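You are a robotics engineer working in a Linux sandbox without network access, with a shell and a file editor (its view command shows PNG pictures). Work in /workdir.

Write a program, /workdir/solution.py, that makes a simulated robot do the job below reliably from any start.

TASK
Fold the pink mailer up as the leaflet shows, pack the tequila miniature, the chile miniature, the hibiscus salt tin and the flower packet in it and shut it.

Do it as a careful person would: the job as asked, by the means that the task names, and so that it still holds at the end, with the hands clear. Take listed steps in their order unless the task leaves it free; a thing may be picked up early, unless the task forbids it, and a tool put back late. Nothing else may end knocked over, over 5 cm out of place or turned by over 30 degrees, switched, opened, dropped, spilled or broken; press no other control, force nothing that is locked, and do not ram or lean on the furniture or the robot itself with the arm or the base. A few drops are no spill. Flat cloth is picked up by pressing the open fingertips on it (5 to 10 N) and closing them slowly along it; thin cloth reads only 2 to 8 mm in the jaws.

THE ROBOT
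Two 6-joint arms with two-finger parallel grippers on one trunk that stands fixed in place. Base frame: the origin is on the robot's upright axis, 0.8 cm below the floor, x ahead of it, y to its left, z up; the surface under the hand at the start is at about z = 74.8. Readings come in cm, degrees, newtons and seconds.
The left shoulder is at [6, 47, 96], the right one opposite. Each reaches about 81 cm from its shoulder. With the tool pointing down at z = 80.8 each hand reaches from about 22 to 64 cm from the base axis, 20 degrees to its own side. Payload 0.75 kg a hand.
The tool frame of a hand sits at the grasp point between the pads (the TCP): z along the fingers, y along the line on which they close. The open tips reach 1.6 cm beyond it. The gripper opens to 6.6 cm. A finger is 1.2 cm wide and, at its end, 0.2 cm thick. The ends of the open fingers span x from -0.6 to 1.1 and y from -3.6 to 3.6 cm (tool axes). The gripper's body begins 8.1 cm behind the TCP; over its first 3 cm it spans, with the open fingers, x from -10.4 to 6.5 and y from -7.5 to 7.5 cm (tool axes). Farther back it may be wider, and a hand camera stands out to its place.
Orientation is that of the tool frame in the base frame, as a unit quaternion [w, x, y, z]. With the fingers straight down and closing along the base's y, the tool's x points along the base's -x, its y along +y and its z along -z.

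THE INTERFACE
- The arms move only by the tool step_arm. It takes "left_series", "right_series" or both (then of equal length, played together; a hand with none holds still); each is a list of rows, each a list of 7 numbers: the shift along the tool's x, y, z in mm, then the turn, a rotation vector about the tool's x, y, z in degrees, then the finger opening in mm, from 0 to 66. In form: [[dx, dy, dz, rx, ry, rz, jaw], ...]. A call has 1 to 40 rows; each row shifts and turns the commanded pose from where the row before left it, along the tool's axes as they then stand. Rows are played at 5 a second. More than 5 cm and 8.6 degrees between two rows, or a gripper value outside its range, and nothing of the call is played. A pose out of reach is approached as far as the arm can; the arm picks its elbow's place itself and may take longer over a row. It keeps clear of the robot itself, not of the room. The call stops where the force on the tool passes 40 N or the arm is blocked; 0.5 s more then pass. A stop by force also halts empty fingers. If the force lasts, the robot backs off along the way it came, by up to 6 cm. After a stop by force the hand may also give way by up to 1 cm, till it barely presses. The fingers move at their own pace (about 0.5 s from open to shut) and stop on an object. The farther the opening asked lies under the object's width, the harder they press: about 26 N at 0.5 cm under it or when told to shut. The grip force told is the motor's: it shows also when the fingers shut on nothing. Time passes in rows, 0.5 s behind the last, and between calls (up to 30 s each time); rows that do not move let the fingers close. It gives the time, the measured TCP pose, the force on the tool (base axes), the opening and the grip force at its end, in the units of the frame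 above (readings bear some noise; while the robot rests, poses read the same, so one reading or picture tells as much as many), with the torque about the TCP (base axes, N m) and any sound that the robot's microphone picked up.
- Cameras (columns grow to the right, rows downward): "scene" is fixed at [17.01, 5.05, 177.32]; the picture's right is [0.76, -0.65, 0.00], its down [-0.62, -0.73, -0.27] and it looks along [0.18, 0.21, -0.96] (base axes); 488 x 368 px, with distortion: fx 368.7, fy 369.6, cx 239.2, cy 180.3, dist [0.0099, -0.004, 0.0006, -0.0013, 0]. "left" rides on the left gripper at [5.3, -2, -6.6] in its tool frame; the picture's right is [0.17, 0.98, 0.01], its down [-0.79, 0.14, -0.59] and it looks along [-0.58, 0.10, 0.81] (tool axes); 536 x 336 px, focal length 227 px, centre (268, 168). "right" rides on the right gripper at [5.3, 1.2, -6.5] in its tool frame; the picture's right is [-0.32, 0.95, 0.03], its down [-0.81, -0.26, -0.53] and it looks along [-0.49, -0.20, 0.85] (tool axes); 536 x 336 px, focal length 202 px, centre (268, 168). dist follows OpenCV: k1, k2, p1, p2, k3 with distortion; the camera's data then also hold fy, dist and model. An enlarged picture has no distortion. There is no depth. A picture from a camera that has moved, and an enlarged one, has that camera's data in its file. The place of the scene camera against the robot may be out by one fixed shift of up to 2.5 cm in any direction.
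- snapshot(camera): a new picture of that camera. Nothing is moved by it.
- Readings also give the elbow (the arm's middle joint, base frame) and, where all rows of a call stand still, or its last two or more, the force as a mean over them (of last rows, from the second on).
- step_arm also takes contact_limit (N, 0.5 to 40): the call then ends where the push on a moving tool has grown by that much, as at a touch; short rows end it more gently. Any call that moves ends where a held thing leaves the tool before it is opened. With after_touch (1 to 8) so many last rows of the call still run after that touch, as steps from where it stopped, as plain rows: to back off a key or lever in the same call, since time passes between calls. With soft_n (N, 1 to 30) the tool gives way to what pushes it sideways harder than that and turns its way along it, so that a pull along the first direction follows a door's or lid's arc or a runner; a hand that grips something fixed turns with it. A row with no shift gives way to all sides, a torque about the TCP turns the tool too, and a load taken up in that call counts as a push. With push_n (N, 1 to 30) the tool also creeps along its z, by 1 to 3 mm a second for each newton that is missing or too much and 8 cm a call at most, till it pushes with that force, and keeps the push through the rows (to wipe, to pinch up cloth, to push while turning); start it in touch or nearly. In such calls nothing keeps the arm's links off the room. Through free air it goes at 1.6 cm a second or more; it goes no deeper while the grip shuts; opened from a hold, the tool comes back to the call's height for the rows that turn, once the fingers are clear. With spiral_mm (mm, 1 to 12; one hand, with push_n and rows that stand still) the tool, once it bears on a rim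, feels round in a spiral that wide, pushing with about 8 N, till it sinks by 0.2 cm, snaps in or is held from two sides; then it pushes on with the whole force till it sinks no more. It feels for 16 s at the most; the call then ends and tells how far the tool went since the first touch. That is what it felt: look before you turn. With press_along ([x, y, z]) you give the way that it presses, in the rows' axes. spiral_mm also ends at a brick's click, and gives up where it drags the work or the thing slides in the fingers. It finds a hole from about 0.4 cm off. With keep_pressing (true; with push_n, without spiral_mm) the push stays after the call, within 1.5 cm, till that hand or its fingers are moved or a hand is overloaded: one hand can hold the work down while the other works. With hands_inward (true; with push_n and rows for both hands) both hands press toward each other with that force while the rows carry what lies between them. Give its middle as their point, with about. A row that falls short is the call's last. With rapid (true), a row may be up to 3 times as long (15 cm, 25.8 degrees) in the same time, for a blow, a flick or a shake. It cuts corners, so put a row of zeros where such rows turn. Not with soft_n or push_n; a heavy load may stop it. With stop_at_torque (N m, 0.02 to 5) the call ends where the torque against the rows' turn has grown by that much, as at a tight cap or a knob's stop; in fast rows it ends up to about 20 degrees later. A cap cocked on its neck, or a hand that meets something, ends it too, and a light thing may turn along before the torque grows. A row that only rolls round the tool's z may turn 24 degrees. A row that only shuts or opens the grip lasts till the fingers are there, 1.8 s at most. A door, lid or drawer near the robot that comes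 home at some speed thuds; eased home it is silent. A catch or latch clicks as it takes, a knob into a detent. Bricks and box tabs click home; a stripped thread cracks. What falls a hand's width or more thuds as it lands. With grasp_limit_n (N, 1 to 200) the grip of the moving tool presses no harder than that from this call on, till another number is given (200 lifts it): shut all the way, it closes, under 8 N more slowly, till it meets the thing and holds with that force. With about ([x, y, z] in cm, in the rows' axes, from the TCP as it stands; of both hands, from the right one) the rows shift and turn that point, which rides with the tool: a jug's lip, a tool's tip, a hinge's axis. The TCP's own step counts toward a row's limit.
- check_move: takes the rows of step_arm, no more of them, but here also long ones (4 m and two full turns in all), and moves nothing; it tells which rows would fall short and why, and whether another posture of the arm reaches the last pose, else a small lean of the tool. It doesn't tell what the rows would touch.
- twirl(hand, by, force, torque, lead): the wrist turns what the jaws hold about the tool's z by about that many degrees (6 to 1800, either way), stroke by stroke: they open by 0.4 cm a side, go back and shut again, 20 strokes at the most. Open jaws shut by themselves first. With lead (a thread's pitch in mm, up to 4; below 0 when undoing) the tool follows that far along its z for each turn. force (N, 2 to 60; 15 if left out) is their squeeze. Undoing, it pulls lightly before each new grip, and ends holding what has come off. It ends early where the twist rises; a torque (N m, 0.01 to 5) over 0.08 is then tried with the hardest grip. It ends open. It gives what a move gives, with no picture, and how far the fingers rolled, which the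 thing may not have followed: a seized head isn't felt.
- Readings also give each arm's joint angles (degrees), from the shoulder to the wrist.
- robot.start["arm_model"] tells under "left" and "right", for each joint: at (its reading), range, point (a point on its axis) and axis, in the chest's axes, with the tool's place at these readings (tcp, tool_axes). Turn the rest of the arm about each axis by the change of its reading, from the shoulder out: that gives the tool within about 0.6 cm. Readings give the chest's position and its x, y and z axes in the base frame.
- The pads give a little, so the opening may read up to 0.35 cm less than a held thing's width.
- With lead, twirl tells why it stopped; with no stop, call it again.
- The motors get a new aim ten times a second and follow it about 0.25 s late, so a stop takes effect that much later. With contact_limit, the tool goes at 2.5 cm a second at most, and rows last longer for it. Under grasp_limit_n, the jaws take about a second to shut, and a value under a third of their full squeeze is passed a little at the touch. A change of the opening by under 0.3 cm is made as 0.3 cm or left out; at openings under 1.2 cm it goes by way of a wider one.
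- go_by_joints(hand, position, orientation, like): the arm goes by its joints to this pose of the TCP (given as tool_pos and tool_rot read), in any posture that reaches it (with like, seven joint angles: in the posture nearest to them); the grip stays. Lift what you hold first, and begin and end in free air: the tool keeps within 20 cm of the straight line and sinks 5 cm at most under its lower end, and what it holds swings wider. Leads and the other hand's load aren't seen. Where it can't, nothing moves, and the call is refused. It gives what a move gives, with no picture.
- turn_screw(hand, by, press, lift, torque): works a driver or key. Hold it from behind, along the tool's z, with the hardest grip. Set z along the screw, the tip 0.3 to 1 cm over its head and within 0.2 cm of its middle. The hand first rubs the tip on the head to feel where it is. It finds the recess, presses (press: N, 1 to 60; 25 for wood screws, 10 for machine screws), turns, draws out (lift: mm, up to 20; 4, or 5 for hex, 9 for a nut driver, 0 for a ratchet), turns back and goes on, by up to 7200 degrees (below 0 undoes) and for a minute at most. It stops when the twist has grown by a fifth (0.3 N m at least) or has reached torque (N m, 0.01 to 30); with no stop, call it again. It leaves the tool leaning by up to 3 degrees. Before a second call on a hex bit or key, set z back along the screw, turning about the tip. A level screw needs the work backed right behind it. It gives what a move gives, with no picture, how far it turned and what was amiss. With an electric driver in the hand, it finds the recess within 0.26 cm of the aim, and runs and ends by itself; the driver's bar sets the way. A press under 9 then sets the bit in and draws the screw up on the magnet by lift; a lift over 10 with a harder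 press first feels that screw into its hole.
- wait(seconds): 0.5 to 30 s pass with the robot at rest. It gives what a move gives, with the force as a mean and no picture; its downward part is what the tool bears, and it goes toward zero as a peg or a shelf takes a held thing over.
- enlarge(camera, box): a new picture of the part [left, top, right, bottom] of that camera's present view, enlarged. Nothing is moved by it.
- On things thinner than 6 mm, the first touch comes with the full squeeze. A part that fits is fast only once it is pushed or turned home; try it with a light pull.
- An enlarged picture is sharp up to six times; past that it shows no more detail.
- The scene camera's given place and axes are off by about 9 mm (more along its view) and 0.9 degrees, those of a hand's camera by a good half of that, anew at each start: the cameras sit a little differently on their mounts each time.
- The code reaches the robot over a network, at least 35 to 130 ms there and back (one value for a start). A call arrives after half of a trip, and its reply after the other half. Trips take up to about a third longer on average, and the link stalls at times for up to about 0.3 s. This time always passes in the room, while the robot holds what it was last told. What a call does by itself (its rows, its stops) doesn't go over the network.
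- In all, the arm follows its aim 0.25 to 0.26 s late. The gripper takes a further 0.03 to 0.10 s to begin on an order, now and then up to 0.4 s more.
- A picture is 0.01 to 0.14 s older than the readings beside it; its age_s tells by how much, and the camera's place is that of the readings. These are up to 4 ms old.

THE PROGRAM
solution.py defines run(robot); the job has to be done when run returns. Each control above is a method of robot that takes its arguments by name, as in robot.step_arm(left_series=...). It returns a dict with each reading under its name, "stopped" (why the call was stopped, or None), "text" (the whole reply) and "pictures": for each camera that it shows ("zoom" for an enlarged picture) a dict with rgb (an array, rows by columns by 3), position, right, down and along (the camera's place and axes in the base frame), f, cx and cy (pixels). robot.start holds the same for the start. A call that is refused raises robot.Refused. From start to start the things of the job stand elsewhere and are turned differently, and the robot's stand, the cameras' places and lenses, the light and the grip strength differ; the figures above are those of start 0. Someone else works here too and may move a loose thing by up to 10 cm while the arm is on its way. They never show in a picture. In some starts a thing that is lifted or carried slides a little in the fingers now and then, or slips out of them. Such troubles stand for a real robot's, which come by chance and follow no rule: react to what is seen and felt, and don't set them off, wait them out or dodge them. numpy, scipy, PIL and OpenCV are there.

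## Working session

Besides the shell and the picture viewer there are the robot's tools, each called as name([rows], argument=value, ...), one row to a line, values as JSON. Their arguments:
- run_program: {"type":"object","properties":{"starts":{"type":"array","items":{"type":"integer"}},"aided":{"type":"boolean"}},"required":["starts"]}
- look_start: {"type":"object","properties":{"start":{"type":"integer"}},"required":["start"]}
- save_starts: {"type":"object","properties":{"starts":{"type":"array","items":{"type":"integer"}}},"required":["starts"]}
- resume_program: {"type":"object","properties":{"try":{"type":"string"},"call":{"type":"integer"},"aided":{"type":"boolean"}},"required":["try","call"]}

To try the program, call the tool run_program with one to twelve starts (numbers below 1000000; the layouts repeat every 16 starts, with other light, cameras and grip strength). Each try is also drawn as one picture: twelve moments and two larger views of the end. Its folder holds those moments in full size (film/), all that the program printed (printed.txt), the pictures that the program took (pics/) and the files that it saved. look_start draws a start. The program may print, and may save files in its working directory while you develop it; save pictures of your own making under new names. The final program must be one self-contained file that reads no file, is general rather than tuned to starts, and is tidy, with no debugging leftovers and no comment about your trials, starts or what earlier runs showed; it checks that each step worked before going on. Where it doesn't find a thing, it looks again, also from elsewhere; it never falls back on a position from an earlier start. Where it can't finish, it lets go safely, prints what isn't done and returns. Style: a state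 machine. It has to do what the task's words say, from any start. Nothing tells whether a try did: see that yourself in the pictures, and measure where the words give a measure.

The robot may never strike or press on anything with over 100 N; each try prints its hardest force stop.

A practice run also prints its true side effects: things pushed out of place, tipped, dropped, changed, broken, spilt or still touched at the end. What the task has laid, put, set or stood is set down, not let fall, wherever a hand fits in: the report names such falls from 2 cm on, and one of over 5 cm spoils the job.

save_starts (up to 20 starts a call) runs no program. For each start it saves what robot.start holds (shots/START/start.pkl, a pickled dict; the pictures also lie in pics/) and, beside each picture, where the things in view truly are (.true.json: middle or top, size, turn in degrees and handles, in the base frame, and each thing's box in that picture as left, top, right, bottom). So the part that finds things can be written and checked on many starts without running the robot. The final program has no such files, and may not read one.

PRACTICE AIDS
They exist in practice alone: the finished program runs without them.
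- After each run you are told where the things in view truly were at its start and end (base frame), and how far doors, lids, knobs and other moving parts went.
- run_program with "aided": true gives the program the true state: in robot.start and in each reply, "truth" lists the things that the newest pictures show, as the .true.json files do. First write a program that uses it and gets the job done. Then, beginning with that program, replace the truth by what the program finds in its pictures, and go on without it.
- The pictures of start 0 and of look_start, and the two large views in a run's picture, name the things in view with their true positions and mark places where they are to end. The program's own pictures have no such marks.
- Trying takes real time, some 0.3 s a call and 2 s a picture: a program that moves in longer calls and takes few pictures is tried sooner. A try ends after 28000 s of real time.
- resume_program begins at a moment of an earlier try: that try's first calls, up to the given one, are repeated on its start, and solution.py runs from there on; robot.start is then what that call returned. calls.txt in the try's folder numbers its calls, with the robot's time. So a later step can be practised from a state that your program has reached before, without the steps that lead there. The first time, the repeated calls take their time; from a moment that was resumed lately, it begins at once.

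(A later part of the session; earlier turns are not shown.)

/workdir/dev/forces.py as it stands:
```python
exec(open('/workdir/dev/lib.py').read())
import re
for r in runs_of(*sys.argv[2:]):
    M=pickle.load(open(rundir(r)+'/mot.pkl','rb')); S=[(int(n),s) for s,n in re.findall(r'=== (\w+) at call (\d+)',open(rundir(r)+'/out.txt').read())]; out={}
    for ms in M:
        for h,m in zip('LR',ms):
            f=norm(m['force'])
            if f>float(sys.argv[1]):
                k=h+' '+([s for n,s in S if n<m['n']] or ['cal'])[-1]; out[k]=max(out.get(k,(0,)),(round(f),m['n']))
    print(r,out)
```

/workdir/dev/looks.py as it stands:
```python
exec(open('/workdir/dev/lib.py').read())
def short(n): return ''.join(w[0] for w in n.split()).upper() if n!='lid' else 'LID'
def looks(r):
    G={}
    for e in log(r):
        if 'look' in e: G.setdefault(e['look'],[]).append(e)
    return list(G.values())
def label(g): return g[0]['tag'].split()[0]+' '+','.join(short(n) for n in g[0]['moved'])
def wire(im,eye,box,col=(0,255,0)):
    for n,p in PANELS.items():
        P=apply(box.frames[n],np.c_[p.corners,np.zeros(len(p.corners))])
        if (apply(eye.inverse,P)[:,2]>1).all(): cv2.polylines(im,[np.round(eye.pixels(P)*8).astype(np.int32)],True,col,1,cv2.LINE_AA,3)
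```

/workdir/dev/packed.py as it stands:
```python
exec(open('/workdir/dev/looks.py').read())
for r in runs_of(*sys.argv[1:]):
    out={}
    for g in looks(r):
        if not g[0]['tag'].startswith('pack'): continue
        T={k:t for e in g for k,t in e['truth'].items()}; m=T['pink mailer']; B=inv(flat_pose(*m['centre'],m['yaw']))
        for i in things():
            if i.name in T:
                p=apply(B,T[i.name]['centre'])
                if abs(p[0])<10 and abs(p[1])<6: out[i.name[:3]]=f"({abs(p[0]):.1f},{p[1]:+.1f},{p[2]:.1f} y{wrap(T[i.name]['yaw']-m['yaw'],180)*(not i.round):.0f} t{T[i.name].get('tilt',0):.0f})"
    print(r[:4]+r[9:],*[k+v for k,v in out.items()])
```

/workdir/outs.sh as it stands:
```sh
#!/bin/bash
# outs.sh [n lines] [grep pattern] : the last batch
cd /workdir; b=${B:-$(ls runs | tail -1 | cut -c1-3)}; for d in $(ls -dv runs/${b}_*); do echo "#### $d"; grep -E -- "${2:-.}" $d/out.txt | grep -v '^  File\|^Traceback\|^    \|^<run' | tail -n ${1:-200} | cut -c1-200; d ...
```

```bash
cd /workdir && ./outs.sh 20 "TROUBLE|clicks|Not done|tilt" | cut -c1-130 | paste -sd' ' | sed 's/#### /\n/g' | cut -c1-330; python3 dev/forces.py 25 091 | tail -30; python3 dev/packed.py 091 | tail -30
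```

```text
runs/091_start212   tilt 0.82 [10.08 -1.12  1.82]   clicks 2   clicks 2 
runs/091_start213   tilt 0.84 [ 9.89 -1.33  1.9 ]   clicks 2   clicks 2 
runs/091_start214   clicks 2   tilt 0.83 [ 9.9  -1.63  1.96]   clicks 2 
runs/091_start215   clicks 2   clicks 2 
runs/091_start216   clicks 2   clicks 2 
runs/091_start217   clicks 2   clicks 2 
runs/091_start218   clicks 2   clicks 2 TROUBLE pack the tequila miniature is not where it was 
runs/091_start219   clicks 2   clicks 2 
runs/091_start220   tilt 1.52 [ 9.51 -1.43  1.9 ]   clicks 2   clicks 2 
runs/091_start221   clicks 2   clicks 2 
runs/091_start222   clicks 2   clicks 2 TROUBLE pack the hibiscus salt tin is not where it was 
runs/091_start223   clicks 2   clicks 2 TROUBLE pack the chile miniature is not where it was 16:35
091_start212 {'L front_wall': (27, 157), 'L back_wall': (25, 185)}
091_start213 {'L front_wall': (29, 157)}
091_start214 {'L back_wall': (26, 226)}
091_start215 {'L front_wall': (29, 173), 'R roll_side': (25, 312), 'L roll_side': (25, 406)}
091_start216 {'L front_wall': (28, 196), 'L back_wall': (27, 226)}
091_start217 {'L front_wall': (30, 216), 'L back_wall': (26, 239)}
091_start218 {'L back_wall': (28, 189)}
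091_start219 {'L front_wall': (31, 192), 'L back_wall': (27, 222)}
091_start220 {'L front_wall': (28, 230), 'L back_wall': (28, 265)}
091_start221 {'L front_wall': (27, 171)}
091_start222 {'L front_wall': (35, 166), 'L back_wall': (26, 205)}
091_start223 {'L front_wall': (31, 164), 'L back_wall': (27, 187)}
091_212 teq(3.1,+0.4,1.0 y-2 t0) chi(2.9,+0.2,1.0 y-1 t0) hib(3.1,+0.6,2.8 y0 t0) flo(3.2,+0.2,2.8 y-2 t0)
091_213 teq(2.9,+0.2,1.1 y-2 t0) chi(3.2,+0.4,1.1 y0 t0) hib(3.1,+0.4,2.9 y0 t0) flo(3.0,+0.2,3.0 y0 t0)
091_214 teq(3.2,+0.4,1.1 y1 t0) chi(2.7,+0.3,1.1 y2 t0) hib(3.1,-0.1,2.9 y0 t0) flo(3.1,+0.5,3.0 y2 t0)
091_215 teq(3.1,+0.5,1.0 y0 t0) chi(3.1,+0.4,2.7 y1 t0) hib(3.1,+0.4,1.1 y0 t0) flo(3.1,+0.1,2.9 y-1 t0)
091_216 teq(3.4,+0.4,1.1 y-2 t0) chi(2.9,+0.2,1.1 y0 t0) hib(3.0,+0.6,2.9 y0 t0) flo(3.0,+0.3,2.9 y1 t0)
091_217 teq(3.1,+0.5,1.1 y0 t0) chi(3.1,+0.1,1.1 y-1 t0) hib(3.1,+2.5,2.9 y0 t0) flo(3.3,+0.5,3.0 y-3 t0)
091_218 teq(3.3,+0.4,0.9 y-1 t0) chi(3.0,+0.2,0.9 y2 t0) hib(3.1,+0.4,2.7 y0 t0) flo(3.2,+0.6,2.6 y1 t0)
091_219 teq(2.8,+0.3,1.1 y0 t0) chi(3.4,+0.1,1.1 y-1 t0) hib(3.7,+0.1,2.9 y0 t0) flo(2.9,+0.2,3.0 y2 t0)
091_220 teq(3.3,+0.1,1.1 y-2 t0) chi(3.2,+0.2,2.9 y0 t0) hib(3.2,+0.1,1.1 y-0 t0) flo(3.6,-0.1,2.9 y0 t0)
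091_221 teq(2.8,+0.4,1.0 y0 t0) chi(3.3,+0.6,1.0 y0 t0) hib(3.0,+0.3,2.9 y-0 t0) flo(3.6,+0.3,2.8 y1 t0)
091_222 teq(3.0,+0.2,1.0 y-1 t0) chi(3.2,+0.1,2.7 y6 t0) hib(3.3,+0.4,1.1 y-0 t0) flo(3.3,+0.2,2.9 y2 t0)
091_223 teq(3.1,+0.2,1.1 y3 t0) chi(3.1,+0.0,1.1 y0 t0) hib(3.2,+0.3,2.9 y0 t0) flo(3.2,+0.2,2.9 y-1 t0)
```

View /workdir/runs/091_start220/film.png

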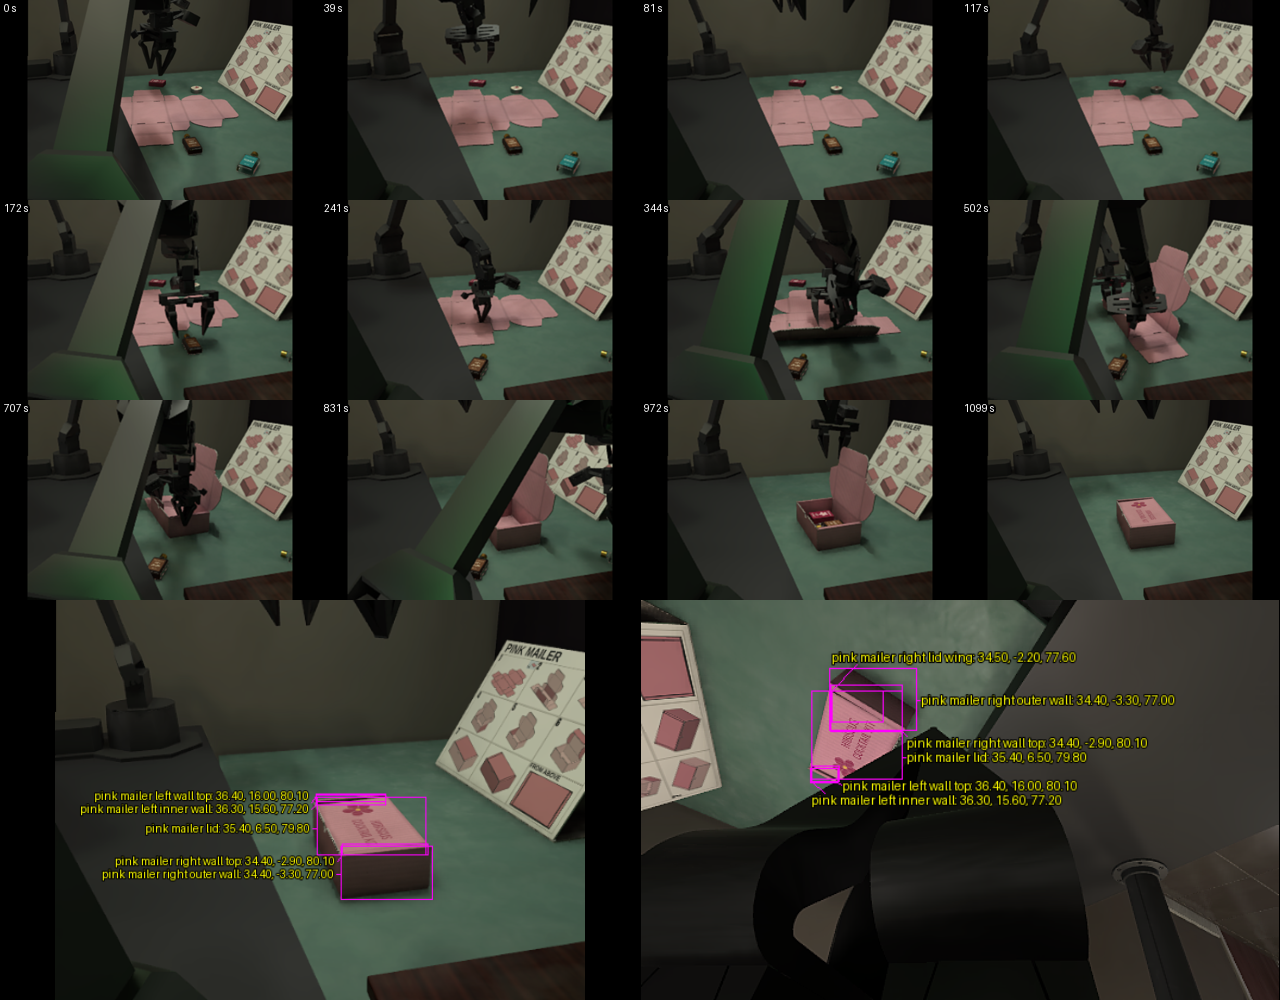

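```bash
cd /workdir && cat src/42_sight.py src/44_porter.py
```

```text
# ---------------------------------------------------------------- looking

class Sight(Hands):
    """Takes pictures and keeps the mailer, the room and the items up to date."""

    def figure(self, arm=None, q=None):
        """Balls that fill both arms as they stand, or with one of them at q."""
        balls = [a.balls(q, 0) if a is arm else a.balls(a.q + a.offset, a.opening) for a in self.arms]
        return [np.concatenate(part) for part in zip(*balls)]

    def scene_picture(self, points):
        whole = self.robot.start['pictures']['scene']
        at = pixels(whole, apply(inv(self.scene_fix @ camera_pose(whole)), points[:, None] + 4 * np.vstack([np.eye(3), -np.eye(3)])))
        box = np.clip([at.min((0, 1)), at.max((0, 1))], 0, whole['rgb'].shape[1::-1])
        return self.robot.enlarge(camera='scene', box=[int(v) for v in box.ravel()])['pictures']['zoom']

    def scene_view(self, points):
        picture = self.scene_picture(points)
        return View(picture, self.scene_fix @ camera_pose(picture), *self.figure(), self.tone['scene'])

    def hand_view(self, arm):
        picture = self.picture(arm.hand)
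        return View(picture, arm.camera(picture), *self.figure(), self.tone[arm.hand])

    def look(self, loose=(), held=(), slack=1):
        """Measure the mailer afresh, given the angles of creases that are held and the likely ones of those that were let go."""
        box = self.box.bent({**dict(held), **dict(loose)})
        leeway = np.r_[vec(0.5, 0.5, 1.5) * slack, [0.4 if name in self.locked else 8 if name in loose else 1.5 for name in NAMES[1:]]]
        _, share, self.box = track_mailer([self.scene_view(box.corners()), *map(self.hand_view, self.arms)], box, leeway)
        note(share=share)
        if share < 0.3:
            raise Trouble('the mailer does not look as it should')

    def study_blank(self, arm):
        """Fit the flat blank in varied pictures by a hand's camera, and learn the arm's friction on the way."""
        blank, fits, lags = self.box.place, [], []
        for q in viewpoints(arm, self.robot.start['pictures'][arm.hand], blank, 9, lambda q: self.clearance(arm, q, 6.6) > 3):
            rows = self.route(arm, q, arm.jaw)
            before = rows[-4][0] if len(rows) > 3 else arm.goal
            self.play({arm: rows})
            lags.append((np.sign(q - before) * (abs(q - before) > 0.4), arm.goal - arm.offset + arm.bias + arm.lead * arm.play - arm.q))
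            picture = self.picture(arm.hand)
            camera = arm.camera(picture)
            guesses = (blank, *(search_blank(picture, camera, blank[2, 3], near) for near in (blank, None)))
            T, agree, information = max((fit_blank(picture, inv(camera) @ guess) for guess in guesses), key=lambda fit: fit[1])
            if agree >= 60:
                fits.append((arm, arm.q, picture, T, information))
        for j in range(6):
            rows = np.array([(abs(way[j]), way[j], abs(way[j]) * lag[j]) for way, lag in lags] + [(1, 0, arm.bias[j]), (0, 2, 2 * arm.play[j])])
            arm.bias[j], play = np.linalg.lstsq(rows[:, :2], rows[:, 2], rcond=None)[0]
            arm.play[j] = max(0.1, play)
        self.park(arm)
        if len(fits) < 5:
            raise Trouble('the %s camera does not find the mailer' % arm.hand)
        self.tone[arm.hand] = table_tone([fit[2:4] for fit in fits])
        return fits

    def outlooks(self, arm):
        """Postures well clear of everything, each with the eye that the hand's camera has there."""
        for _ in range(160):
            p = self.rng.uniform((25, 14, 15) if arm is self.left else (25, -18, 15), (50, 48, 25) if arm is self.left else (50, 8, 25)) + self.table * Z
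            T = pose(p, pointing(*self.rng.uniform((-50, 58, -165), (50, 100, 165)) + heading(p - arm.shoulder) * X))
            q = arm.solve(T)
            if q is not None and q[4] > 20 and q[2] > 25 and self.clearance(arm, q, 0) > 3:
                yield q, Eye(self.robot.start['pictures'][arm.hand], T @ arm.mount, *self.figure(arm, q))

    def look_over(self, arm, points, count):
        """Views by a hand's camera that show the points from above."""
        options = [(q, eye.worth(points)) for q, eye in self.outlooks(arm)]
        need, chosen, views = np.full(len(points), 0.55), [], []
        for _ in range(min(count, len(options))):
            q, worth = max(options, key=lambda option: np.minimum(option[1], need).sum())
            need = np.maximum(need - worth, 0.1 * need)
            chosen.append(q)
        for q in sorted(chosen, key=lambda q: q[5] * np.sign(-arm.goal[5])):
            self.play({arm: self.route(arm, q, 0)})
            views.append(self.hand_view(arm))
        self.park(arm)
        return views

    def look_round(self):
        """Views of all the table beside the mailer."""
        points = lattice(np.arange(19, 68, 2.5), np.arange(-26, 62, 2.5), self.table + Item.HEIGHT).reshape(-1, 3)
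        points = points[self.box.distances(points).min(0) > 2]
        views = [self.scene_view(points * [1.2, 1.1, 1])]
        for arm in self.arms:
            views += self.look_over(arm, points[arm.side * (points[:, 1] - 14) < 0], 4)
        return views

    def vacant(self, points, items):
        """Which points of the table these items may lie on."""
        free = (self.room.distances(points + 3 * Z) > 1) & (self.room.inland(points) > -1) & (self.box.distances(points + Z).min(0) > 0.5)
        return np.all([free] + [other.distances(points) > 1.3 for other in self.items if other.loose and other not in items], 0)

    def locate(self, views=()):
        """Find the items whose places are not known."""
        lost = [item for item in self.items if item.place is None]
        for attempt in range(3 if lost else 0):
            views = list(views) + (self.look_round() if attempt or not views else [])
            found = find_items(lost, views, flat_pose(42, 18, self.table, 0), (26, 46), self.box, lambda points: self.vacant(points, lost))
            note('locate', [(item.name[:3], round(float(f[0]), 2), f[1][:2, 3].round(1)) for item, f in zip(lost, found)])
            if min(likeness for likeness, _ in found) > 0.66 - 0.08 * attempt:
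                for item, (_, item.place) in zip(lost, found):
                    item.loose = True
                return
        if lost:
            raise Trouble('not found: the ' + ', the '.join(item.name for item in lost))

    def contents(self):
        """The colours inside the open box, where the scene camera sees them."""
        points = apply(self.box.place, INSIDE)
        view = self.scene_view(points)
        return np.where(view.shows(points)[:, None], sample(view.tones, view.pixels(points)[None])[0, :, 1:], np.nan)

    def confirm(self, arm, item, distance, reach=9):
        """Measure the item again by the hand's camera, and make sure that it has not moved."""
        def likely(points):
            return self.vacant(points, [item]) * (1 - 0.2 * ramp(norm(points - before[:3, 3], axis=1), 0.3, 2.3))

        before = item.place
        (likeness, item.place), = find_items([item], [self.hand_view(arm)], before, (reach, reach), self.box, likely)
        if abs(yaw_between(before, item.place)) > 90:
            item.place = item.place @ flat_pose(0, 0, 0, 180)
        note('  confirm', item.name[:3], float(likeness), untwist(inv(before) @ item.place)[[0, 1, 5]])
        if likeness < 0.45:
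            item.place, item.loose = None, False
        if likeness < 0.45 or not close(before, item.place, distance, 20):
            raise Trouble('the %s is not where it was' % item.name)


# ---------------------------------------------------------------- carrying the items

PACKING_ROLL = -110    # of either wrist, over the box
PACKING_LEANS = [(12, 0), (7, 0), (12, 6), (12, -6)]
ALL_LEANS = [(lean, cant) for lean in (12, 0, -12, 22, -22, 32, -32) for cant in (0, 8, -8)]
STEPS = vec(1.5, 1.5, 1.8, 15)    # the grid (x, y, height, turn) on which a way for an item is sought
MOVES = np.array([(x, y, 0, turn) for x, y, turn in itertools.product((-1, 0, 1), repeat=3)] + [(0, 0, 1, 0), (0, 0, -1, 0)])


def lookout(G):
    """Where a hand stops to look before it goes down to G."""
    return shifted(G, 3 * Z) @ pose((1.5, 0, -5))


class Porter(Sight):
    """Picks the items up and sets them down."""

    def arm_for(self, item):
        return self.left if item.place[1, 3] > 5 else self.right

    def leeway(self, arm, q, jaw, item):
        """How much room the arm has, the item aside; what is low and well known counts as four times as far."""
        gaps = self.gaps(arm, q, jaw)
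        gaps.pop(item.name, None)
        gaps['table'] = gaps['table'][2 * len(FINGER):]
        gaps['mailer'][2 * len(FINGER):] /= 4
        return min(3, *(gap.min() * (1 if name in ('room', 'own arm', 'hand') else 4) for name, gap in gaps.items()))

    def reaches(self, arm, G, jaw, item):
        """The arm's leeway at G and on its way down to it, less if the wrist is wound the wrong way; -9 out of reach."""
        q, room = arm.solve(lookout(G)), 3
        if q is None:
            return -9
        for T in (lookout(G), shifted(G, 5 * Z), shifted(G, 2.5 * Z), G):
            q, miss = arm.chain.ik(T, q)
            if miss > 0.05 or q[1] > 64 or q[2] < 25 or q[4] < 15 or abs(q[5]) > 160:
                return -9
            room = min(room, self.leeway(arm, q, jaw, item))
        return room * (1 - abs(q[5] - PACKING_ROLL) / 600)

    def best_grasp(self, arm, item, place, leans):
        return max(((self.reaches(arm, place @ G, 6.6, item) * (1 - 0.04 * i), G) for i, lean in enumerate(leans) for G in item.grasps(*lean)),
                   key=lambda option: option[0])

    def room_to_pack(self, item, place):
        """The leeway for taking the item from there once the box stands open at its spot."""
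        now, self.box = self.box, Mailer(self.pack_spot, OPEN_BOX)
        room = self.best_grasp(self.arm_for(item), item, place, PACKING_LEANS[:1])[0]
        self.box = now
        return room

    def space(self, item, place):
        """How far the item would be from everything else."""
        points = apply(place, item.outline + 0.3 * Z)
        return min(self.room.distances(points).min(), 3 * self.box.distances(points).min(),
                   *(other.distances(points).min() for other in self.items if other.loose and other is not item))

    def take_up(self, arm, item, G):
        """Grasp the item at G in its frame; gives the grasp as it came out."""
        self.travel(arm, lookout(item.place @ G), 6.6)
        self.confirm(arm, item, 2.5)
        self.move(arm, shifted(item.place @ G, 2.6 * Z))
        self.settle(arm)
        self.confirm(arm, item, 0.9)
        self.move(arm, shifted(item.place @ G, 2.3 * Z), item.place @ G, step=0.8)
        self.grip(arm, 0, grasp_limit_n=item.squeeze)
        note('  grasp', item.name, arm.opening)
        if abs(arm.opening - item.width + 0.1) > 0.55:
            item.place, item.loose = None, False
            raise Trouble('the %s is not between the fingers' % item.name)
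        self.confirm(arm, item, 1.5, reach=1)
        return inv(item.place) @ arm.tip

    def ferry(self, arm, item, G, end, then):
        """Rows that carry the held item to just above end, as low as the way allows, and on through more poses."""
        def room(q):
            return min(self.leeway(arm, q, item.width, item), self.space(item, arm.chain.fk(q) @ inv(G)), (q[4] - 12) / 3)

        def place(node):
            return end @ flat_pose(*(node * STEPS + [0, 0, 1, 0]))

        def offer(cost, node, q, way):
            left = norm([*node[:2], wrap(node[3], 360 / STEPS[3])])
            cost += tolls.get(node, 0)
            heapq.heappush(queue, (cost + 1.5 * left, next(order), cost, node in tolls, node, q, way, left))

        least = min(0.1, room(arm.goal) - 0.3)
        queue, order, tolls, passed = [], itertools.count(), {}, set()
        offer(0, tuple(np.round(np.r_[(inv(end) @ item.place)[:2, 3], 0, yaw_between(end, item.place)] / STEPS)), arm.goal, [])
        while queue and len(tolls) < 9000:
            _, _, cost, paid, node, q, way, left = heapq.heappop(queue)
            if node not in tolls:
                q, miss = arm.chain.ik(place(node) @ G, q)
                spare = room(q) - 20 * miss
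                tolls[node] = 6 * max(0, 2 - spare) ** 2
                if spare < least and way:
                    passed.add(node)
            if not paid:
                offer(cost, node, q, way)
            elif node not in passed:
                passed.add(node)
                if left == 0:
                    way = np.array([*way, node])
                    poses = [shifted(item.place, Z)] + [place(node) for node in (way[1:] + way[:-1]) / 2]
                    return arm.line([T @ G for T in then], step=1.2, after=arm.line([T @ G for T in poses], step=2.2, turn=8))
                for step in MOVES:
                    near = tuple(node + step)
                    if near not in passed and near[2] in (0, 1):
                        offer(cost + norm(step) + near[2], near, q, way + [node])
        raise Trouble('there is no clear way for the ' + item.name)

    def set_down(self, arm, item, G, rows, end, jaw):
        """Carry the item by the rows, which end above end, and lower it there."""
        item.place, item.loose, self.load = None, False, arm
        self.play({arm: rows})
        self.settle(arm)
        self.move(arm, shifted(end @ G, -0.1 * Z), step=0.3)
        note('  down', arm.opening, untwist(inv(end) @ arm.tip @ inv(G)))
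        if self.dropped():
            raise Trouble('the %s has slipped out' % item.name)
        item.place, self.load = end, None
        self.grip(arm, jaw, grasp_limit_n=200)

    def unload(self, arm):
        """Bring an item whose carrying was cut short down to the table, if it is still held."""
        self.load = None
        x, _, z = self.tip_of(arm)
        if arm.opening > 0.8 and not (self.box.holds(arm.aim) and z < 5 and self.box.angles['front wall'] > 45):
            clear = shifted(arm.aim, self.box.place[:3, 0] * arm.side * max(0, 17 - x) * (z > 5))
            self.move(arm, clear, shifted(clear, (0.3 - z) * Z), step=0.6)

    def free_spot(self, arm, item, G, busy):
        """The nearest pose for the item that is off the busy points and easy to take it from."""
        points = lattice(np.arange(22, 60, 1.5), np.arange(-26, 58, 1.5), self.table).reshape(-1, 3)
        points = points[(self.room.distances(points) > 3.5) & (self.room.inland(points) > 3) & (norm(points - arm.shoulder, axis=1) < 68)]
        points = [p for p in sorted(points, key=lambda p: norm(p - item.place[:3, 3])) if norm(busy - p, axis=1).min() > 3.6]
        for margin, ease in ((3, 1.8), (2.3, 0.9), (1.6, 0.6)):
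            for p in points:
                for turn in (0, 30, -30, 60, -60, 90, -90):
                    place = pose(p, rot(Z * turn) @ item.place[:3, :3])
                    if (min(item.distances(busy, place).min(), self.space(item, place)) > margin and self.reaches(arm, place @ G, 6.6, item) > 0.6
                            and self.room_to_pack(item, place) > ease):
                        return place
        raise Trouble('there is no free spot for the ' + item.name)

    def set_aside(self, item, busy):
        arm = self.arm_for(item)
        self.park(self.other(arm))
        room, G = self.best_grasp(arm, item, item.place, ALL_LEANS)
        note('aside', item.name, untwist(item.place)[[0, 1, 5]], room)
        if room < 0.3:
            return self.rake(arm, item)
        end = self.free_spot(arm, item, G, busy)
        note('  to', untwist(end)[[0, 1, 5]])
        G = self.take_up(arm, item, G)
        self.set_down(arm, item, G, self.ferry(arm, item, G, end, [shifted(end, 0.8 * Z)]), end, 6.6)
        item.loose = True
        self.move(arm, shifted(arm.aim, 5 * Z))
        self.confirm(arm, item, 2)

    def rake(self, arm, item):
        """Draw an item that cannot be grasped into the open, with the fingertips pressed on its top."""
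        presses = [pose(item.HEIGHT * Z - 0.7 * X, pointing(azimuth, elevation, roll))
                   for elevation in (80, 68, 56) for azimuth in range(0, 360, 45) for roll in (0, 180)]
        G = max(presses, key=lambda G: self.reaches(arm, item.place @ G, 2, item))
        ends = [shifted(item.place, 5 * vec(cos(a), sin(a), 0)) for a in range(0, 360, 30)]
        end = max(ends, key=lambda T: min(self.space(item, T), self.room.inland(T[:3, 3]), self.reaches(arm, T @ G, 2, item))
                  + self.best_grasp(arm, item, T, ALL_LEANS[:3])[0])
        note('  rake', self.reaches(arm, item.place @ G, 2, item), end[:2, 3])
        if self.reaches(arm, item.place @ G, 2, item) < 0:
            raise Trouble('the %s is out of reach' % item.name)
        self.travel(arm, lookout(item.place @ G), 6.6)
        self.confirm(arm, item, 2.5)
        self.move(arm, shifted(item.place @ G, Z), jaw=2)
        self.settle(arm)
        self.move(arm, item.place @ G, step=0.3, push=-3 * Z)
        self.move(arm, end @ G, step=0.5, push=-4 * Z)
        item.place = end
        self.let_go(arm)
        self.move(arm, lookout(end @ G), jaw=6.6)
        self.confirm(arm, item, 2.5)
```

```bash
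cd /workdir && cat src/10_geometry.py src/25_mailer.py src/30_blank.py
```

```text
import contextlib
import heapq
import itertools
import math
import re

import cv2
import numpy as np
from scipy.optimize import least_squares, linear_sum_assignment
from scipy.spatial.transform import Rotation

# ---------------------------------------------------------------- geometry (cm, degrees)

HANDS = ('left', 'right')
X, Y, Z = np.eye(3)
DOWN = np.diag([-1.0, 1.0, -1.0])
inv = np.linalg.inv
norm = np.linalg.norm


class Trouble(Exception):
    """A step could not be carried out."""


def vec(*v):
    return np.array(v, float)


def unit(v):
    return np.asarray(v, float) / norm(v)


def sin(deg):
    return np.sin(np.radians(deg))


def cos(deg):
    return np.cos(np.radians(deg))


def heading(v):
    return math.degrees(math.atan2(v[1], v[0]))


def wrap(deg, period=360):
    return (deg + period / 2) % period - period / 2


def ramp(x, a, b):
    """From 0 at a to 1 at b."""
    return np.clip((x - a) / (b - a), 0, 1)


def span(a, b, step=6):
    return np.linspace(a, b, math.ceil(abs(b - a) / step) + 1)


def rot(turn):
    """Rotation matrix of a rotation vector."""
    return cv2.Rodrigues(np.radians(np.asarray(turn, float)))[0]


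def turn_of(R):
    return np.degrees(Rotation.from_matrix(R).as_rotvec())


def pose(p=(0, 0, 0), R=np.eye(3)):
    T = np.eye(4)
    T[:3, :3], T[:3, 3] = R, p
    return T


def flat_pose(x, y, z, yaw):
    return pose((x, y, z), rot(Z * yaw))


def twist(x):
    return pose(x[:3], rot(x[3:6]))


def untwist(T):
    return np.r_[T[:3, 3], turn_of(T[:3, :3])]


def apply(T, points):
    return np.asarray(points, float) @ T[:3, :3].T + T[:3, 3]


def shifted(T, by):
    return pose(T[:3, 3] + by, T[:3, :3])


def between(A, B, step, turn):
    """Poses after A up to B, at most step cm and turn degrees apart."""
    d, w = B[:3, 3] - A[:3, 3], turn_of(A[:3, :3].T @ B[:3, :3])
    n = max(1, math.ceil(norm(d) / step), math.ceil(norm(w) / turn))
    return [pose(A[:3, 3] + d * t, A[:3, :3] @ rot(w * t)) for t in np.arange(1, n + 1) / n]


def yaw_between(A, B):
    return wrap(heading(B[:3, 0]) - heading(A[:3, 0]))


def glide(A, B, turn, count=16):
    """Level poses from A to B's position that turn by so much on the way."""
    return [pose(A[:3, 3] + (B - A)[:3, 3] * t, rot(Z * turn * t) @ A[:3, :3]) for t in np.linspace(0, 1, count)]


def close(A, B, distance, turn=180):
    return norm((A - B)[:2, 3]) < distance and abs(yaw_between(A, B)) <= turn


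def pointing(azimuth, elevation, roll):
    """A tool that points along azimuth and down by elevation; with no roll its jaws are level."""
    return rot(Z * azimuth) @ rot(Y * (elevation - 90)) @ DOWN @ rot(Z * roll)


def lattice(xs, ys, z):
    return np.stack([*np.meshgrid(xs, ys, indexing='ij'), np.full((len(xs), len(ys)), z)], -1)


def orthonormal(M):
    u, _, v = np.linalg.svd(M)
    return u @ v


class Chain:
    """Kinematics of one arm, from its six joints to the point between the fingertips."""

    USED = [0, 1, 3, 4, 5, 6]
    TIP = pose((0.25, 0, 1.6))

    def __init__(self, model, chest):
        self.at = np.array(model['at'])[self.USED]
        self.low, self.high = (np.array(model['range'])[self.USED] + [3, -3]).T
        self.low[2] = 22    # the elbow is never quite stretched
        self.points = np.array(model['point'])[self.USED] + chest
        self.axes = np.array([unit(a) for a in np.array(model['axis'])[self.USED]])
        self.end = pose(model['tcp'] + chest, orthonormal(np.array(model['tool_axes']).T)) @ self.TIP

    def links(self, q):
        R, p, axes, points = np.eye(3), np.zeros(3), [], []
        for axis, point, angle in zip(self.axes, self.points, q - self.at):
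            axes.append(R @ axis)
            points.append(R @ point + p)
            R = R @ rot(axis * angle)
            p = points[-1] - R @ point
        return pose(p, R) @ self.end, np.array(axes), np.array(points)

    def fk(self, q):
        return self.links(q)[0]

    def ik(self, T, q):
        """Joint angles near q that reach T, and what they miss it by."""
        for _ in range(30):
            F, axes, points = self.links(q)
            miss = np.r_[T[:3, 3] - F[:3, 3], 20 * cv2.Rodrigues(T[:3, :3] @ F[:3, :3].T)[0][:, 0]]
            if norm(miss) < 0.005:
                break
            J = np.vstack([np.cross(axes, F[:3, 3] - points).T, 20 * axes.T])
            step = np.degrees(J.T @ np.linalg.solve(J @ J.T + 0.2 * np.eye(6), miss))
            q = np.clip(q + step * min(1, 25 / abs(step).max()), self.low, self.high)
        return q, norm(miss)


# ---------------------------------------------------------------- the mailer
# Mailer frame: origin on the middle of the floor's upper face, x to the right wall, y to the lid, z up.

CARD = 0.3


class Panel:
    """A flat part of the blank, creased to its parent at `crease` cm along `way` from the floor's middle."""

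    def __init__(self, parent, way, crease, corners):
        self.parent, self.way = parent, way
        self.pivot, self.axis = crease * way - CARD / 2 * Z, np.cross(way, Z)
        self.corners = np.array(corners, float)
        if cv2.contourArea(self.corners.astype(np.float32), oriented=True) < 0:
            self.corners = self.corners[::-1]
        hull = cv2.convexHull(self.corners.astype(np.float32))[:, 0].astype(float)
        sides = np.roll(hull, -1, 0) - hull
        self.normals = sides[:, ::-1] * [1, -1] / norm(sides, axis=1)[:, None]
        self.limits = (self.normals * hull).sum(1)
        self.solid = np.array([(*corner, z) for z in (0, -CARD) for corner in hull])

    def fold(self, angle):
        R = rot(self.axis * angle)
        return pose(self.pivot - R @ self.pivot, R)

    def beside(self, points):
        """How far outside the panel's outline points lie; below 0 inside it."""
        return (points[..., :2] @ self.normals.T - self.limits).max(-1)


def cut_blank():
    def across(half):
        return half + [(-x, y) for x, y in half[::-1] if x]

    def along(half):
        return half + [(x, -y) for x, y in half[::-1]]

    panels = {
        'floor': Panel(None, X, 0, across([(9.87, -5.9), (9.87, 5.9)])),
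        'front wall': Panel('floor', -Y, 5.9, across([(0, -10.97), (0.55, -11.12), (0.97, -11.55), (1.12, -12.08), (9.6, -12.08), (9.6, -5.9)])),
        'back wall': Panel('floor', Y, 5.9, across([(9.6, 5.9), (9.6, 12.1)])),
        'lid': Panel('back wall', Y, 11.98, across([(8.8, 11.98), (8.8, 23.55)])),
        'tuck flap': Panel('lid', Y, 23.46, across([(8.33, 23.46), (8.33, 27), (8.15, 27.9), (7.6, 28.6), (7.1, 28.95), (6.2, 29.2)]))}
    ear = np.array([(9.5, 6.3), (14.72, 6.3), (15.1, 6.7), (15.1, 10.3), (12.58, 11.72), (9.5, 11.9)])
    wing = [(8.7, 12.43), (9.65, 12.58), (10.3, 12.87), (11.38, 13.63), (12.3, 14.62), (13.22, 15.92), (14.02, 17.27), (14.02, 21.15), (8.7, 23.1)]
    inner = along([(22.7, 1.95), (23, 2.2), (23, 4.08), (22.7, 4.32), (22.7, 5.37), (16.62, 5.66)])
    for hand, side in zip(HANDS, (-1, 1)):
        for name, parent, crease, corners in (
                ('front ear', 'front wall', 9.5, ear * [1, -1]), ('back ear', 'back wall', 9.5, ear), ('lid wing', 'lid', 8.7, wing),
                ('outer wall', 'floor', 9.87, along([(16.05, 6.1), (9.87, 6.1)])),
                ('wall top', hand + ' outer wall', 15.93, along([(16.7, 5.67), (15.93, 5.67)])),
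                ('inner wall', hand + ' wall top', 16.62, inner)):
            panels[hand + ' ' + name] = Panel(parent, side * X, crease, np.array(corners) * [side, 1])
    return panels


PANELS = cut_blank()
OPEN_BOX = {name: 90 for name in PANELS if 'wall' in name or 'ear' in name}
INSIDE = lattice(np.arange(-8.5, 9, 0.5), np.arange(-5, 5.5, 0.5), 2).reshape(-1, 3)


class Mailer:
    """Where the mailer lies and how far each crease is bent."""

    def __init__(self, place, angles=None):
        self.place = place
        self.angles = {**dict.fromkeys(PANELS, 0.0), **(angles or {})}
        self.frames = {None: place}
        for name, panel in PANELS.items():
            self.frames[name] = self.frames[panel.parent] @ panel.fold(self.angles[name])
        del self.frames[None]
        self.inverses = inv(np.array(list(self.frames.values())))

    @property
    def state(self):
        """x, y, turn and the angle of each crease."""
        return np.r_[self.place[:2, 3], heading(self.place[:3, 0]), list(self.angles.values())[1:]]

    def posed(self, state):
        return Mailer(flat_pose(*state[:2], self.place[2, 3], state[2]), dict(zip(PANELS, (0, *state[3:]))))

    def moved(self, place):
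        return Mailer(place, self.angles)

    def bent(self, angles):
        return Mailer(self.place, {**self.angles, **angles})

    def point(self, name, x, y, z=0):
        """Where a point of the flat blank has come to with its panel, in the mailer's frame."""
        return apply(inv(self.place) @ self.frames[name], (x, y, z))

    def corners(self):
        return np.vstack([apply(self.frames[name], panel.solid) for name, panel in PANELS.items()])

    def holds(self, place):
        return (abs((inv(self.place) @ place)[:2, 3]) < (9, 5.7)).all()

    def local(self, points):
        """The points in each panel's own flat frame."""
        return points @ self.inverses[:, :3, :3].transpose(0, 2, 1) + self.inverses[:, None, :3, 3]

    def distances(self, points):
        """From each panel to each point."""
        local = self.local(points)
        beside = np.array([panel.beside(p) for panel, p in zip(PANELS.values(), local)])
        return np.hypot(np.maximum(beside, 0), np.maximum(abs(local[..., 2] + CARD / 2) - CARD / 2, 0))


# ---------------------------------------------------------------- the flat blank

HALF_OUTLINE = [
    (0, -10.97), (0.55, -11.12), (0.97, -11.55), (1.12, -12.08), (9.6, -12.08), (9.6, -11.9), (12.58, -11.72),
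    (15.1, -10.3), (15.1, -6.7), (14.72, -6.3), (14.72, -6.1), (16.15, -6.1), (16.15, -5.68), (22.7, -5.37),
    (22.7, -4.32), (23, -4.08), (23, -2.2), (22.7, -1.95), (22.7, 1.95), (23, 2.2), (23, 4.08), (22.7, 4.32),
    (22.7, 5.37), (16.15, 5.68), (16.15, 6.1), (14.72, 6.1), (14.72, 6.3), (15.1, 6.7), (15.1, 10.3),
    (12.58, 11.72), (9.6, 11.9), (9.6, 12.18), (8.85, 12.18), (8.85, 12.45), (9.65, 12.58), (10.3, 12.87),
    (11.38, 13.63), (12.3, 14.62), (13.22, 15.92), (14.02, 17.27), (14.02, 21.15), (8.85, 23.05), (8.85, 23.7),
    (8.33, 23.7), (8.33, 27), (8.15, 27.9), (7.6, 28.6), (7.1, 28.95), (6.2, 29.2)]
OUTLINE = np.array(HALF_OUTLINE + [(-x, y) for x, y in HALF_OUTLINE[:0:-1]])
SLOTS = [vec(x, y) + [(-0.23, -1.25), (-0.23, 1.25), (0.23, 1.25), (0.23, -1.25)]
         for x in (-9.27, 9.27) for y in (-3.13, 3.13)]


def rim(loops, step=0.5):
    """Points along closed polygons, with their outward normals."""
    points, normals = [], []
    for loop in loops:
        for a, b in zip(loop, np.roll(loop, -1, 0)):
            length = norm(b - a)
            if length > 0.55:
                n = max(1, int(length / step))
                points += [(*(a + (b - a) * t), 0) for t in (np.arange(n) + 0.5) / n]
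                normals += [((b - a)[1] / length, (a - b)[0] / length, 0)] * n
    return np.array(points), np.array(normals)


RIM, RIM_NORMALS = rim([OUTLINE] + SLOTS)


def camera_pose(picture):
    return pose(picture['position'], orthonormal(np.column_stack([picture[k] for k in ('right', 'down', 'along')])))


def pixels(picture, points):
    """Array coordinates (column, row) of points given in the camera's frame."""
    depth = np.maximum(points[..., 2], 1e-2)
    x, y = points[..., 0] / depth, points[..., 1] / depth
    if 'dist' in picture:
        k1, k2, p1, p2, k3 = picture['dist']
        x, y = np.clip(x, -3, 3), np.clip(y, -3, 3)
        r = np.minimum(x * x + y * y, 2)
        x, y = x * k + 2 * p1 * x * y + p2 * (r + 2 * x * x), y * k + p1 * (r + 2 * y * y) + 2 * p2 * x * y
    return np.stack([picture['cx'] - 0.5 + picture['f'] * x, picture['cy'] - 0.5 + picture.get('fy', picture['f']) * y], -1)


def sample(image, at):
    at = np.clip(at, -1e4, 1e4).astype(np.float32)
    return cv2.remap(image, at[..., 0], at[..., 1], cv2.INTER_LINEAR)


def smooth(picture, sigma=0.7):
    return cv2.GaussianBlur(picture['rgb'].astype(np.float32), (0, 0), sigma)


def search_blank(picture, camera, level, near=None):
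    """Rough pose of the flat blank: its outline matched against the picture laid flat on the table."""
    image = smooth(picture, 1.2)
    redness = (image[..., 0] - image[..., 1]) / (image[..., 0] + image[..., 1] + 10)
    evidence = ((redness > 0.11) & (image[..., 0] > 75)).astype(np.float32) - ((redness < 0.02) & (image[..., 1] > 35))
    centre, reach, yaws = vec(40, 15), 60, np.arange(0, 360, 4)
    if near is not None:
        centre, reach, yaws = near[:2, 3], 32 + 14, heading(near[:3, 0]) + np.arange(-24, 25, 3)
    ticks = np.arange(-reach, reach + 1.0)
    grid = np.stack([*np.meshgrid(ticks + centre[0], ticks + centre[1]), np.full((len(ticks),) * 2, level)], -1)
    local = apply(inv(camera), grid)
    plan = sample(evidence, pixels(picture, local)) * (local[..., 2] > 3)
    best = (-np.inf, None)
    for yaw in yaws:
        shape = np.zeros((65, 65), np.float32)
        cv2.fillPoly(shape, [np.round((OUTLINE @ rot(Z * yaw)[:2, :2].T + 32) * 16).astype(np.int32)], 1, shift=4)
        shape = 2 * shape - cv2.dilate(shape, np.ones((9, 9)))
        _, score, _, at = cv2.minMaxLoc(cv2.matchTemplate(plan, shape, cv2.TM_CCORR))
        if score > best[0]:
            best = (score, flat_pose(*(centre + at + 32 - reach), level, yaw))
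    return best[1]


def fit_blank(picture, T, reaches=(20, 12, 7, 4, 3)):
    """Refine T, the flat blank's pose in the camera's frame, on its rim.

    Gives the pose, how many rim points agree with it, and the information matrix of the pose."""
    image = smooth(picture)
    red, green = image[..., 0] - image[..., 1], image[..., 1].copy()
    size = vec(*red.shape[::-1])
    for reach in reaches:
        at = pixels(picture, apply(T, RIM))
        along = pixels(picture, apply(T, RIM + 0.05 * np.cross(Z, RIM_NORMALS))) - at
        out = pixels(picture, apply(T, RIM + 0.05 * RIM_NORMALS)) - at
        normal = along[:, ::-1] * [1, -1] / (norm(along, axis=1)[:, None] + 1e-9)
        normal *= np.sign((normal * out).sum(1))[:, None]
        ticks = np.arange(-reach - 3, reach + 3.1, 0.5)
        probes = at[:, None] + ticks[None, :, None] * normal[:, None]
        r, g = sample(red, probes), sample(green, probes)
        ticks, drop = ticks[6:-6], np.maximum(r[:, 4:-8] - r[:, 8:-4], 0)
        inside = ((probes[:, 6:-6] > 4) & (probes[:, 6:-6] < size - 5)).all(-1)
        strength = drop * (r[:, 12:] < 8) * (r[:, :-12] > 20) * (g[:, 12:] > 30) * inside
        peak = np.argmax(strength * np.exp(-0.5 * (ticks / reach) ** 2), 1)
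        seen = (strength[np.arange(len(peak)), peak] > 10) & (apply(T, RIM)[:, 2] > 3)
        if seen.sum() < 25:
            return T, 0, np.zeros((6, 6))
        window = np.clip(peak[:, None] + np.arange(-3, 4), 0, len(ticks) - 1)
        weight = np.take_along_axis(drop, window, 1) ** 2 + 1e-9
        found = (at + normal * ((weight * ticks[window]).sum(1) / weight.sum(1))[:, None])[seen]

        def misses(x):
            return np.r_[((pixels(picture, apply(T @ twist(x), RIM[seen])) - found) * normal[seen]).sum(1), 0.03 * x]

        fit = least_squares(misses, np.zeros(6), loss='cauchy', f_scale=max(0.5, reach / 6), max_nfev=15)
        T = T @ twist(fit.x)
    return T, int((abs(fit.fun[:-6]) < 0.5).sum()), fit.jac.T @ fit.jac


def viewpoints(arm, picture, blank, count, clear):
    """Varied postures from which the hand's camera sees much of the blank's rim."""
    rng, options = np.random.default_rng(1), []
    rows, columns = picture['rgb'].shape[:2]
    for _ in range(1500):
        p = vec(rng.uniform(28, 44), rng.uniform(0, 32) if arm.side < 0 else rng.uniform(-14, 14), blank[2, 3] + rng.uniform(7, 20))
        R = rot(Z * heading(p - arm.shoulder)) @ rot(X * rng.uniform(-35, 35)) @ rot(Y * rng.uniform(-40, 15)) @ DOWN @ rot(Z * rng.uniform(-160, 160))
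        at = pixels(picture, apply(inv(pose(p, R) @ arm.mount) @ blank, RIM))
        if ((at > 10) & (at < [columns - 10, rows / 2])).all(1).sum() > 95:
            q = arm.solve(pose(p, R))
            if q is not None and q[4] > 20 and q[2] > 25 and abs(q[3]) < 65 and abs(q[5]) < 165 and clear(q):
                options.append(q)
                if len(options) == 80:
                    break
    if len(options) < count:
        raise Trouble('the %s hand cannot look at the mailer' % arm.hand)
    options = np.array(options)
    scaled = options / options.std(0)
    chosen = [int(np.argmin(options[:, 5]))]
    while len(chosen) < count:
        chosen.append(int(np.argmax(norm(scaled[:, None] - scaled[chosen], axis=2).min(1))))
    return sorted(options[chosen], key=lambda q: q[5])


def weight_of(information):
    floor = np.diag(vec(0.04, 0.04, 0.04, 0.05, 0.05, 0.05) ** 2)
    return np.linalg.cholesky(inv(inv(information + 1e-6 * np.eye(6)) + floor)).T


def calibrate_arms(arms, views):
    """Joint offsets, camera mounts and the blank's pose from views (arm, q, picture, pose seen, information)."""
    weights = [weight_of(view[-1]) for view in views]
    blank = np.median([arm.camera(picture, q) @ seen for arm, q, picture, seen, _ in views], 0)
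    blank = flat_pose(*blank[:3, 3], heading(blank[:3, 0]))
    spread = np.r_[np.tile([1.5, 0.6, 0.6, 3.5, 1.5, 3.5, 0.4, 0.4, 0.6, 0.3, 0.3, 0.3], 2), 5, 5, 2, 10]

    def misses(x):
        for arm, part in zip(arms, (x[:12], x[12:24])):
            arm.offset, arm.mount_error = part[:6].copy(), part[6:].copy()
        B = blank @ flat_pose(*x[24:])
        return np.concatenate([W @ untwist(inv(arm.camera(picture, q) @ seen) @ B)
                               for (arm, q, picture, seen, _), W in zip(views, weights)] + [x / spread])

    before = [arm.offset for arm in arms]
    start = np.concatenate([np.r_[arm.offset, arm.mount_error] for arm in arms] + [np.zeros(4)])
    fit = least_squares(misses, start, loss='soft_l1', f_scale=2, x_scale=spread, max_nfev=25)
    worst = abs(misses(fit.x)[:-28]).reshape(-1, 6).max(1)
    for arm, offset in zip(arms, before):
        arm.goal = arm.goal + arm.offset - offset
    return blank @ flat_pose(*fit.x[24:]), worst
```

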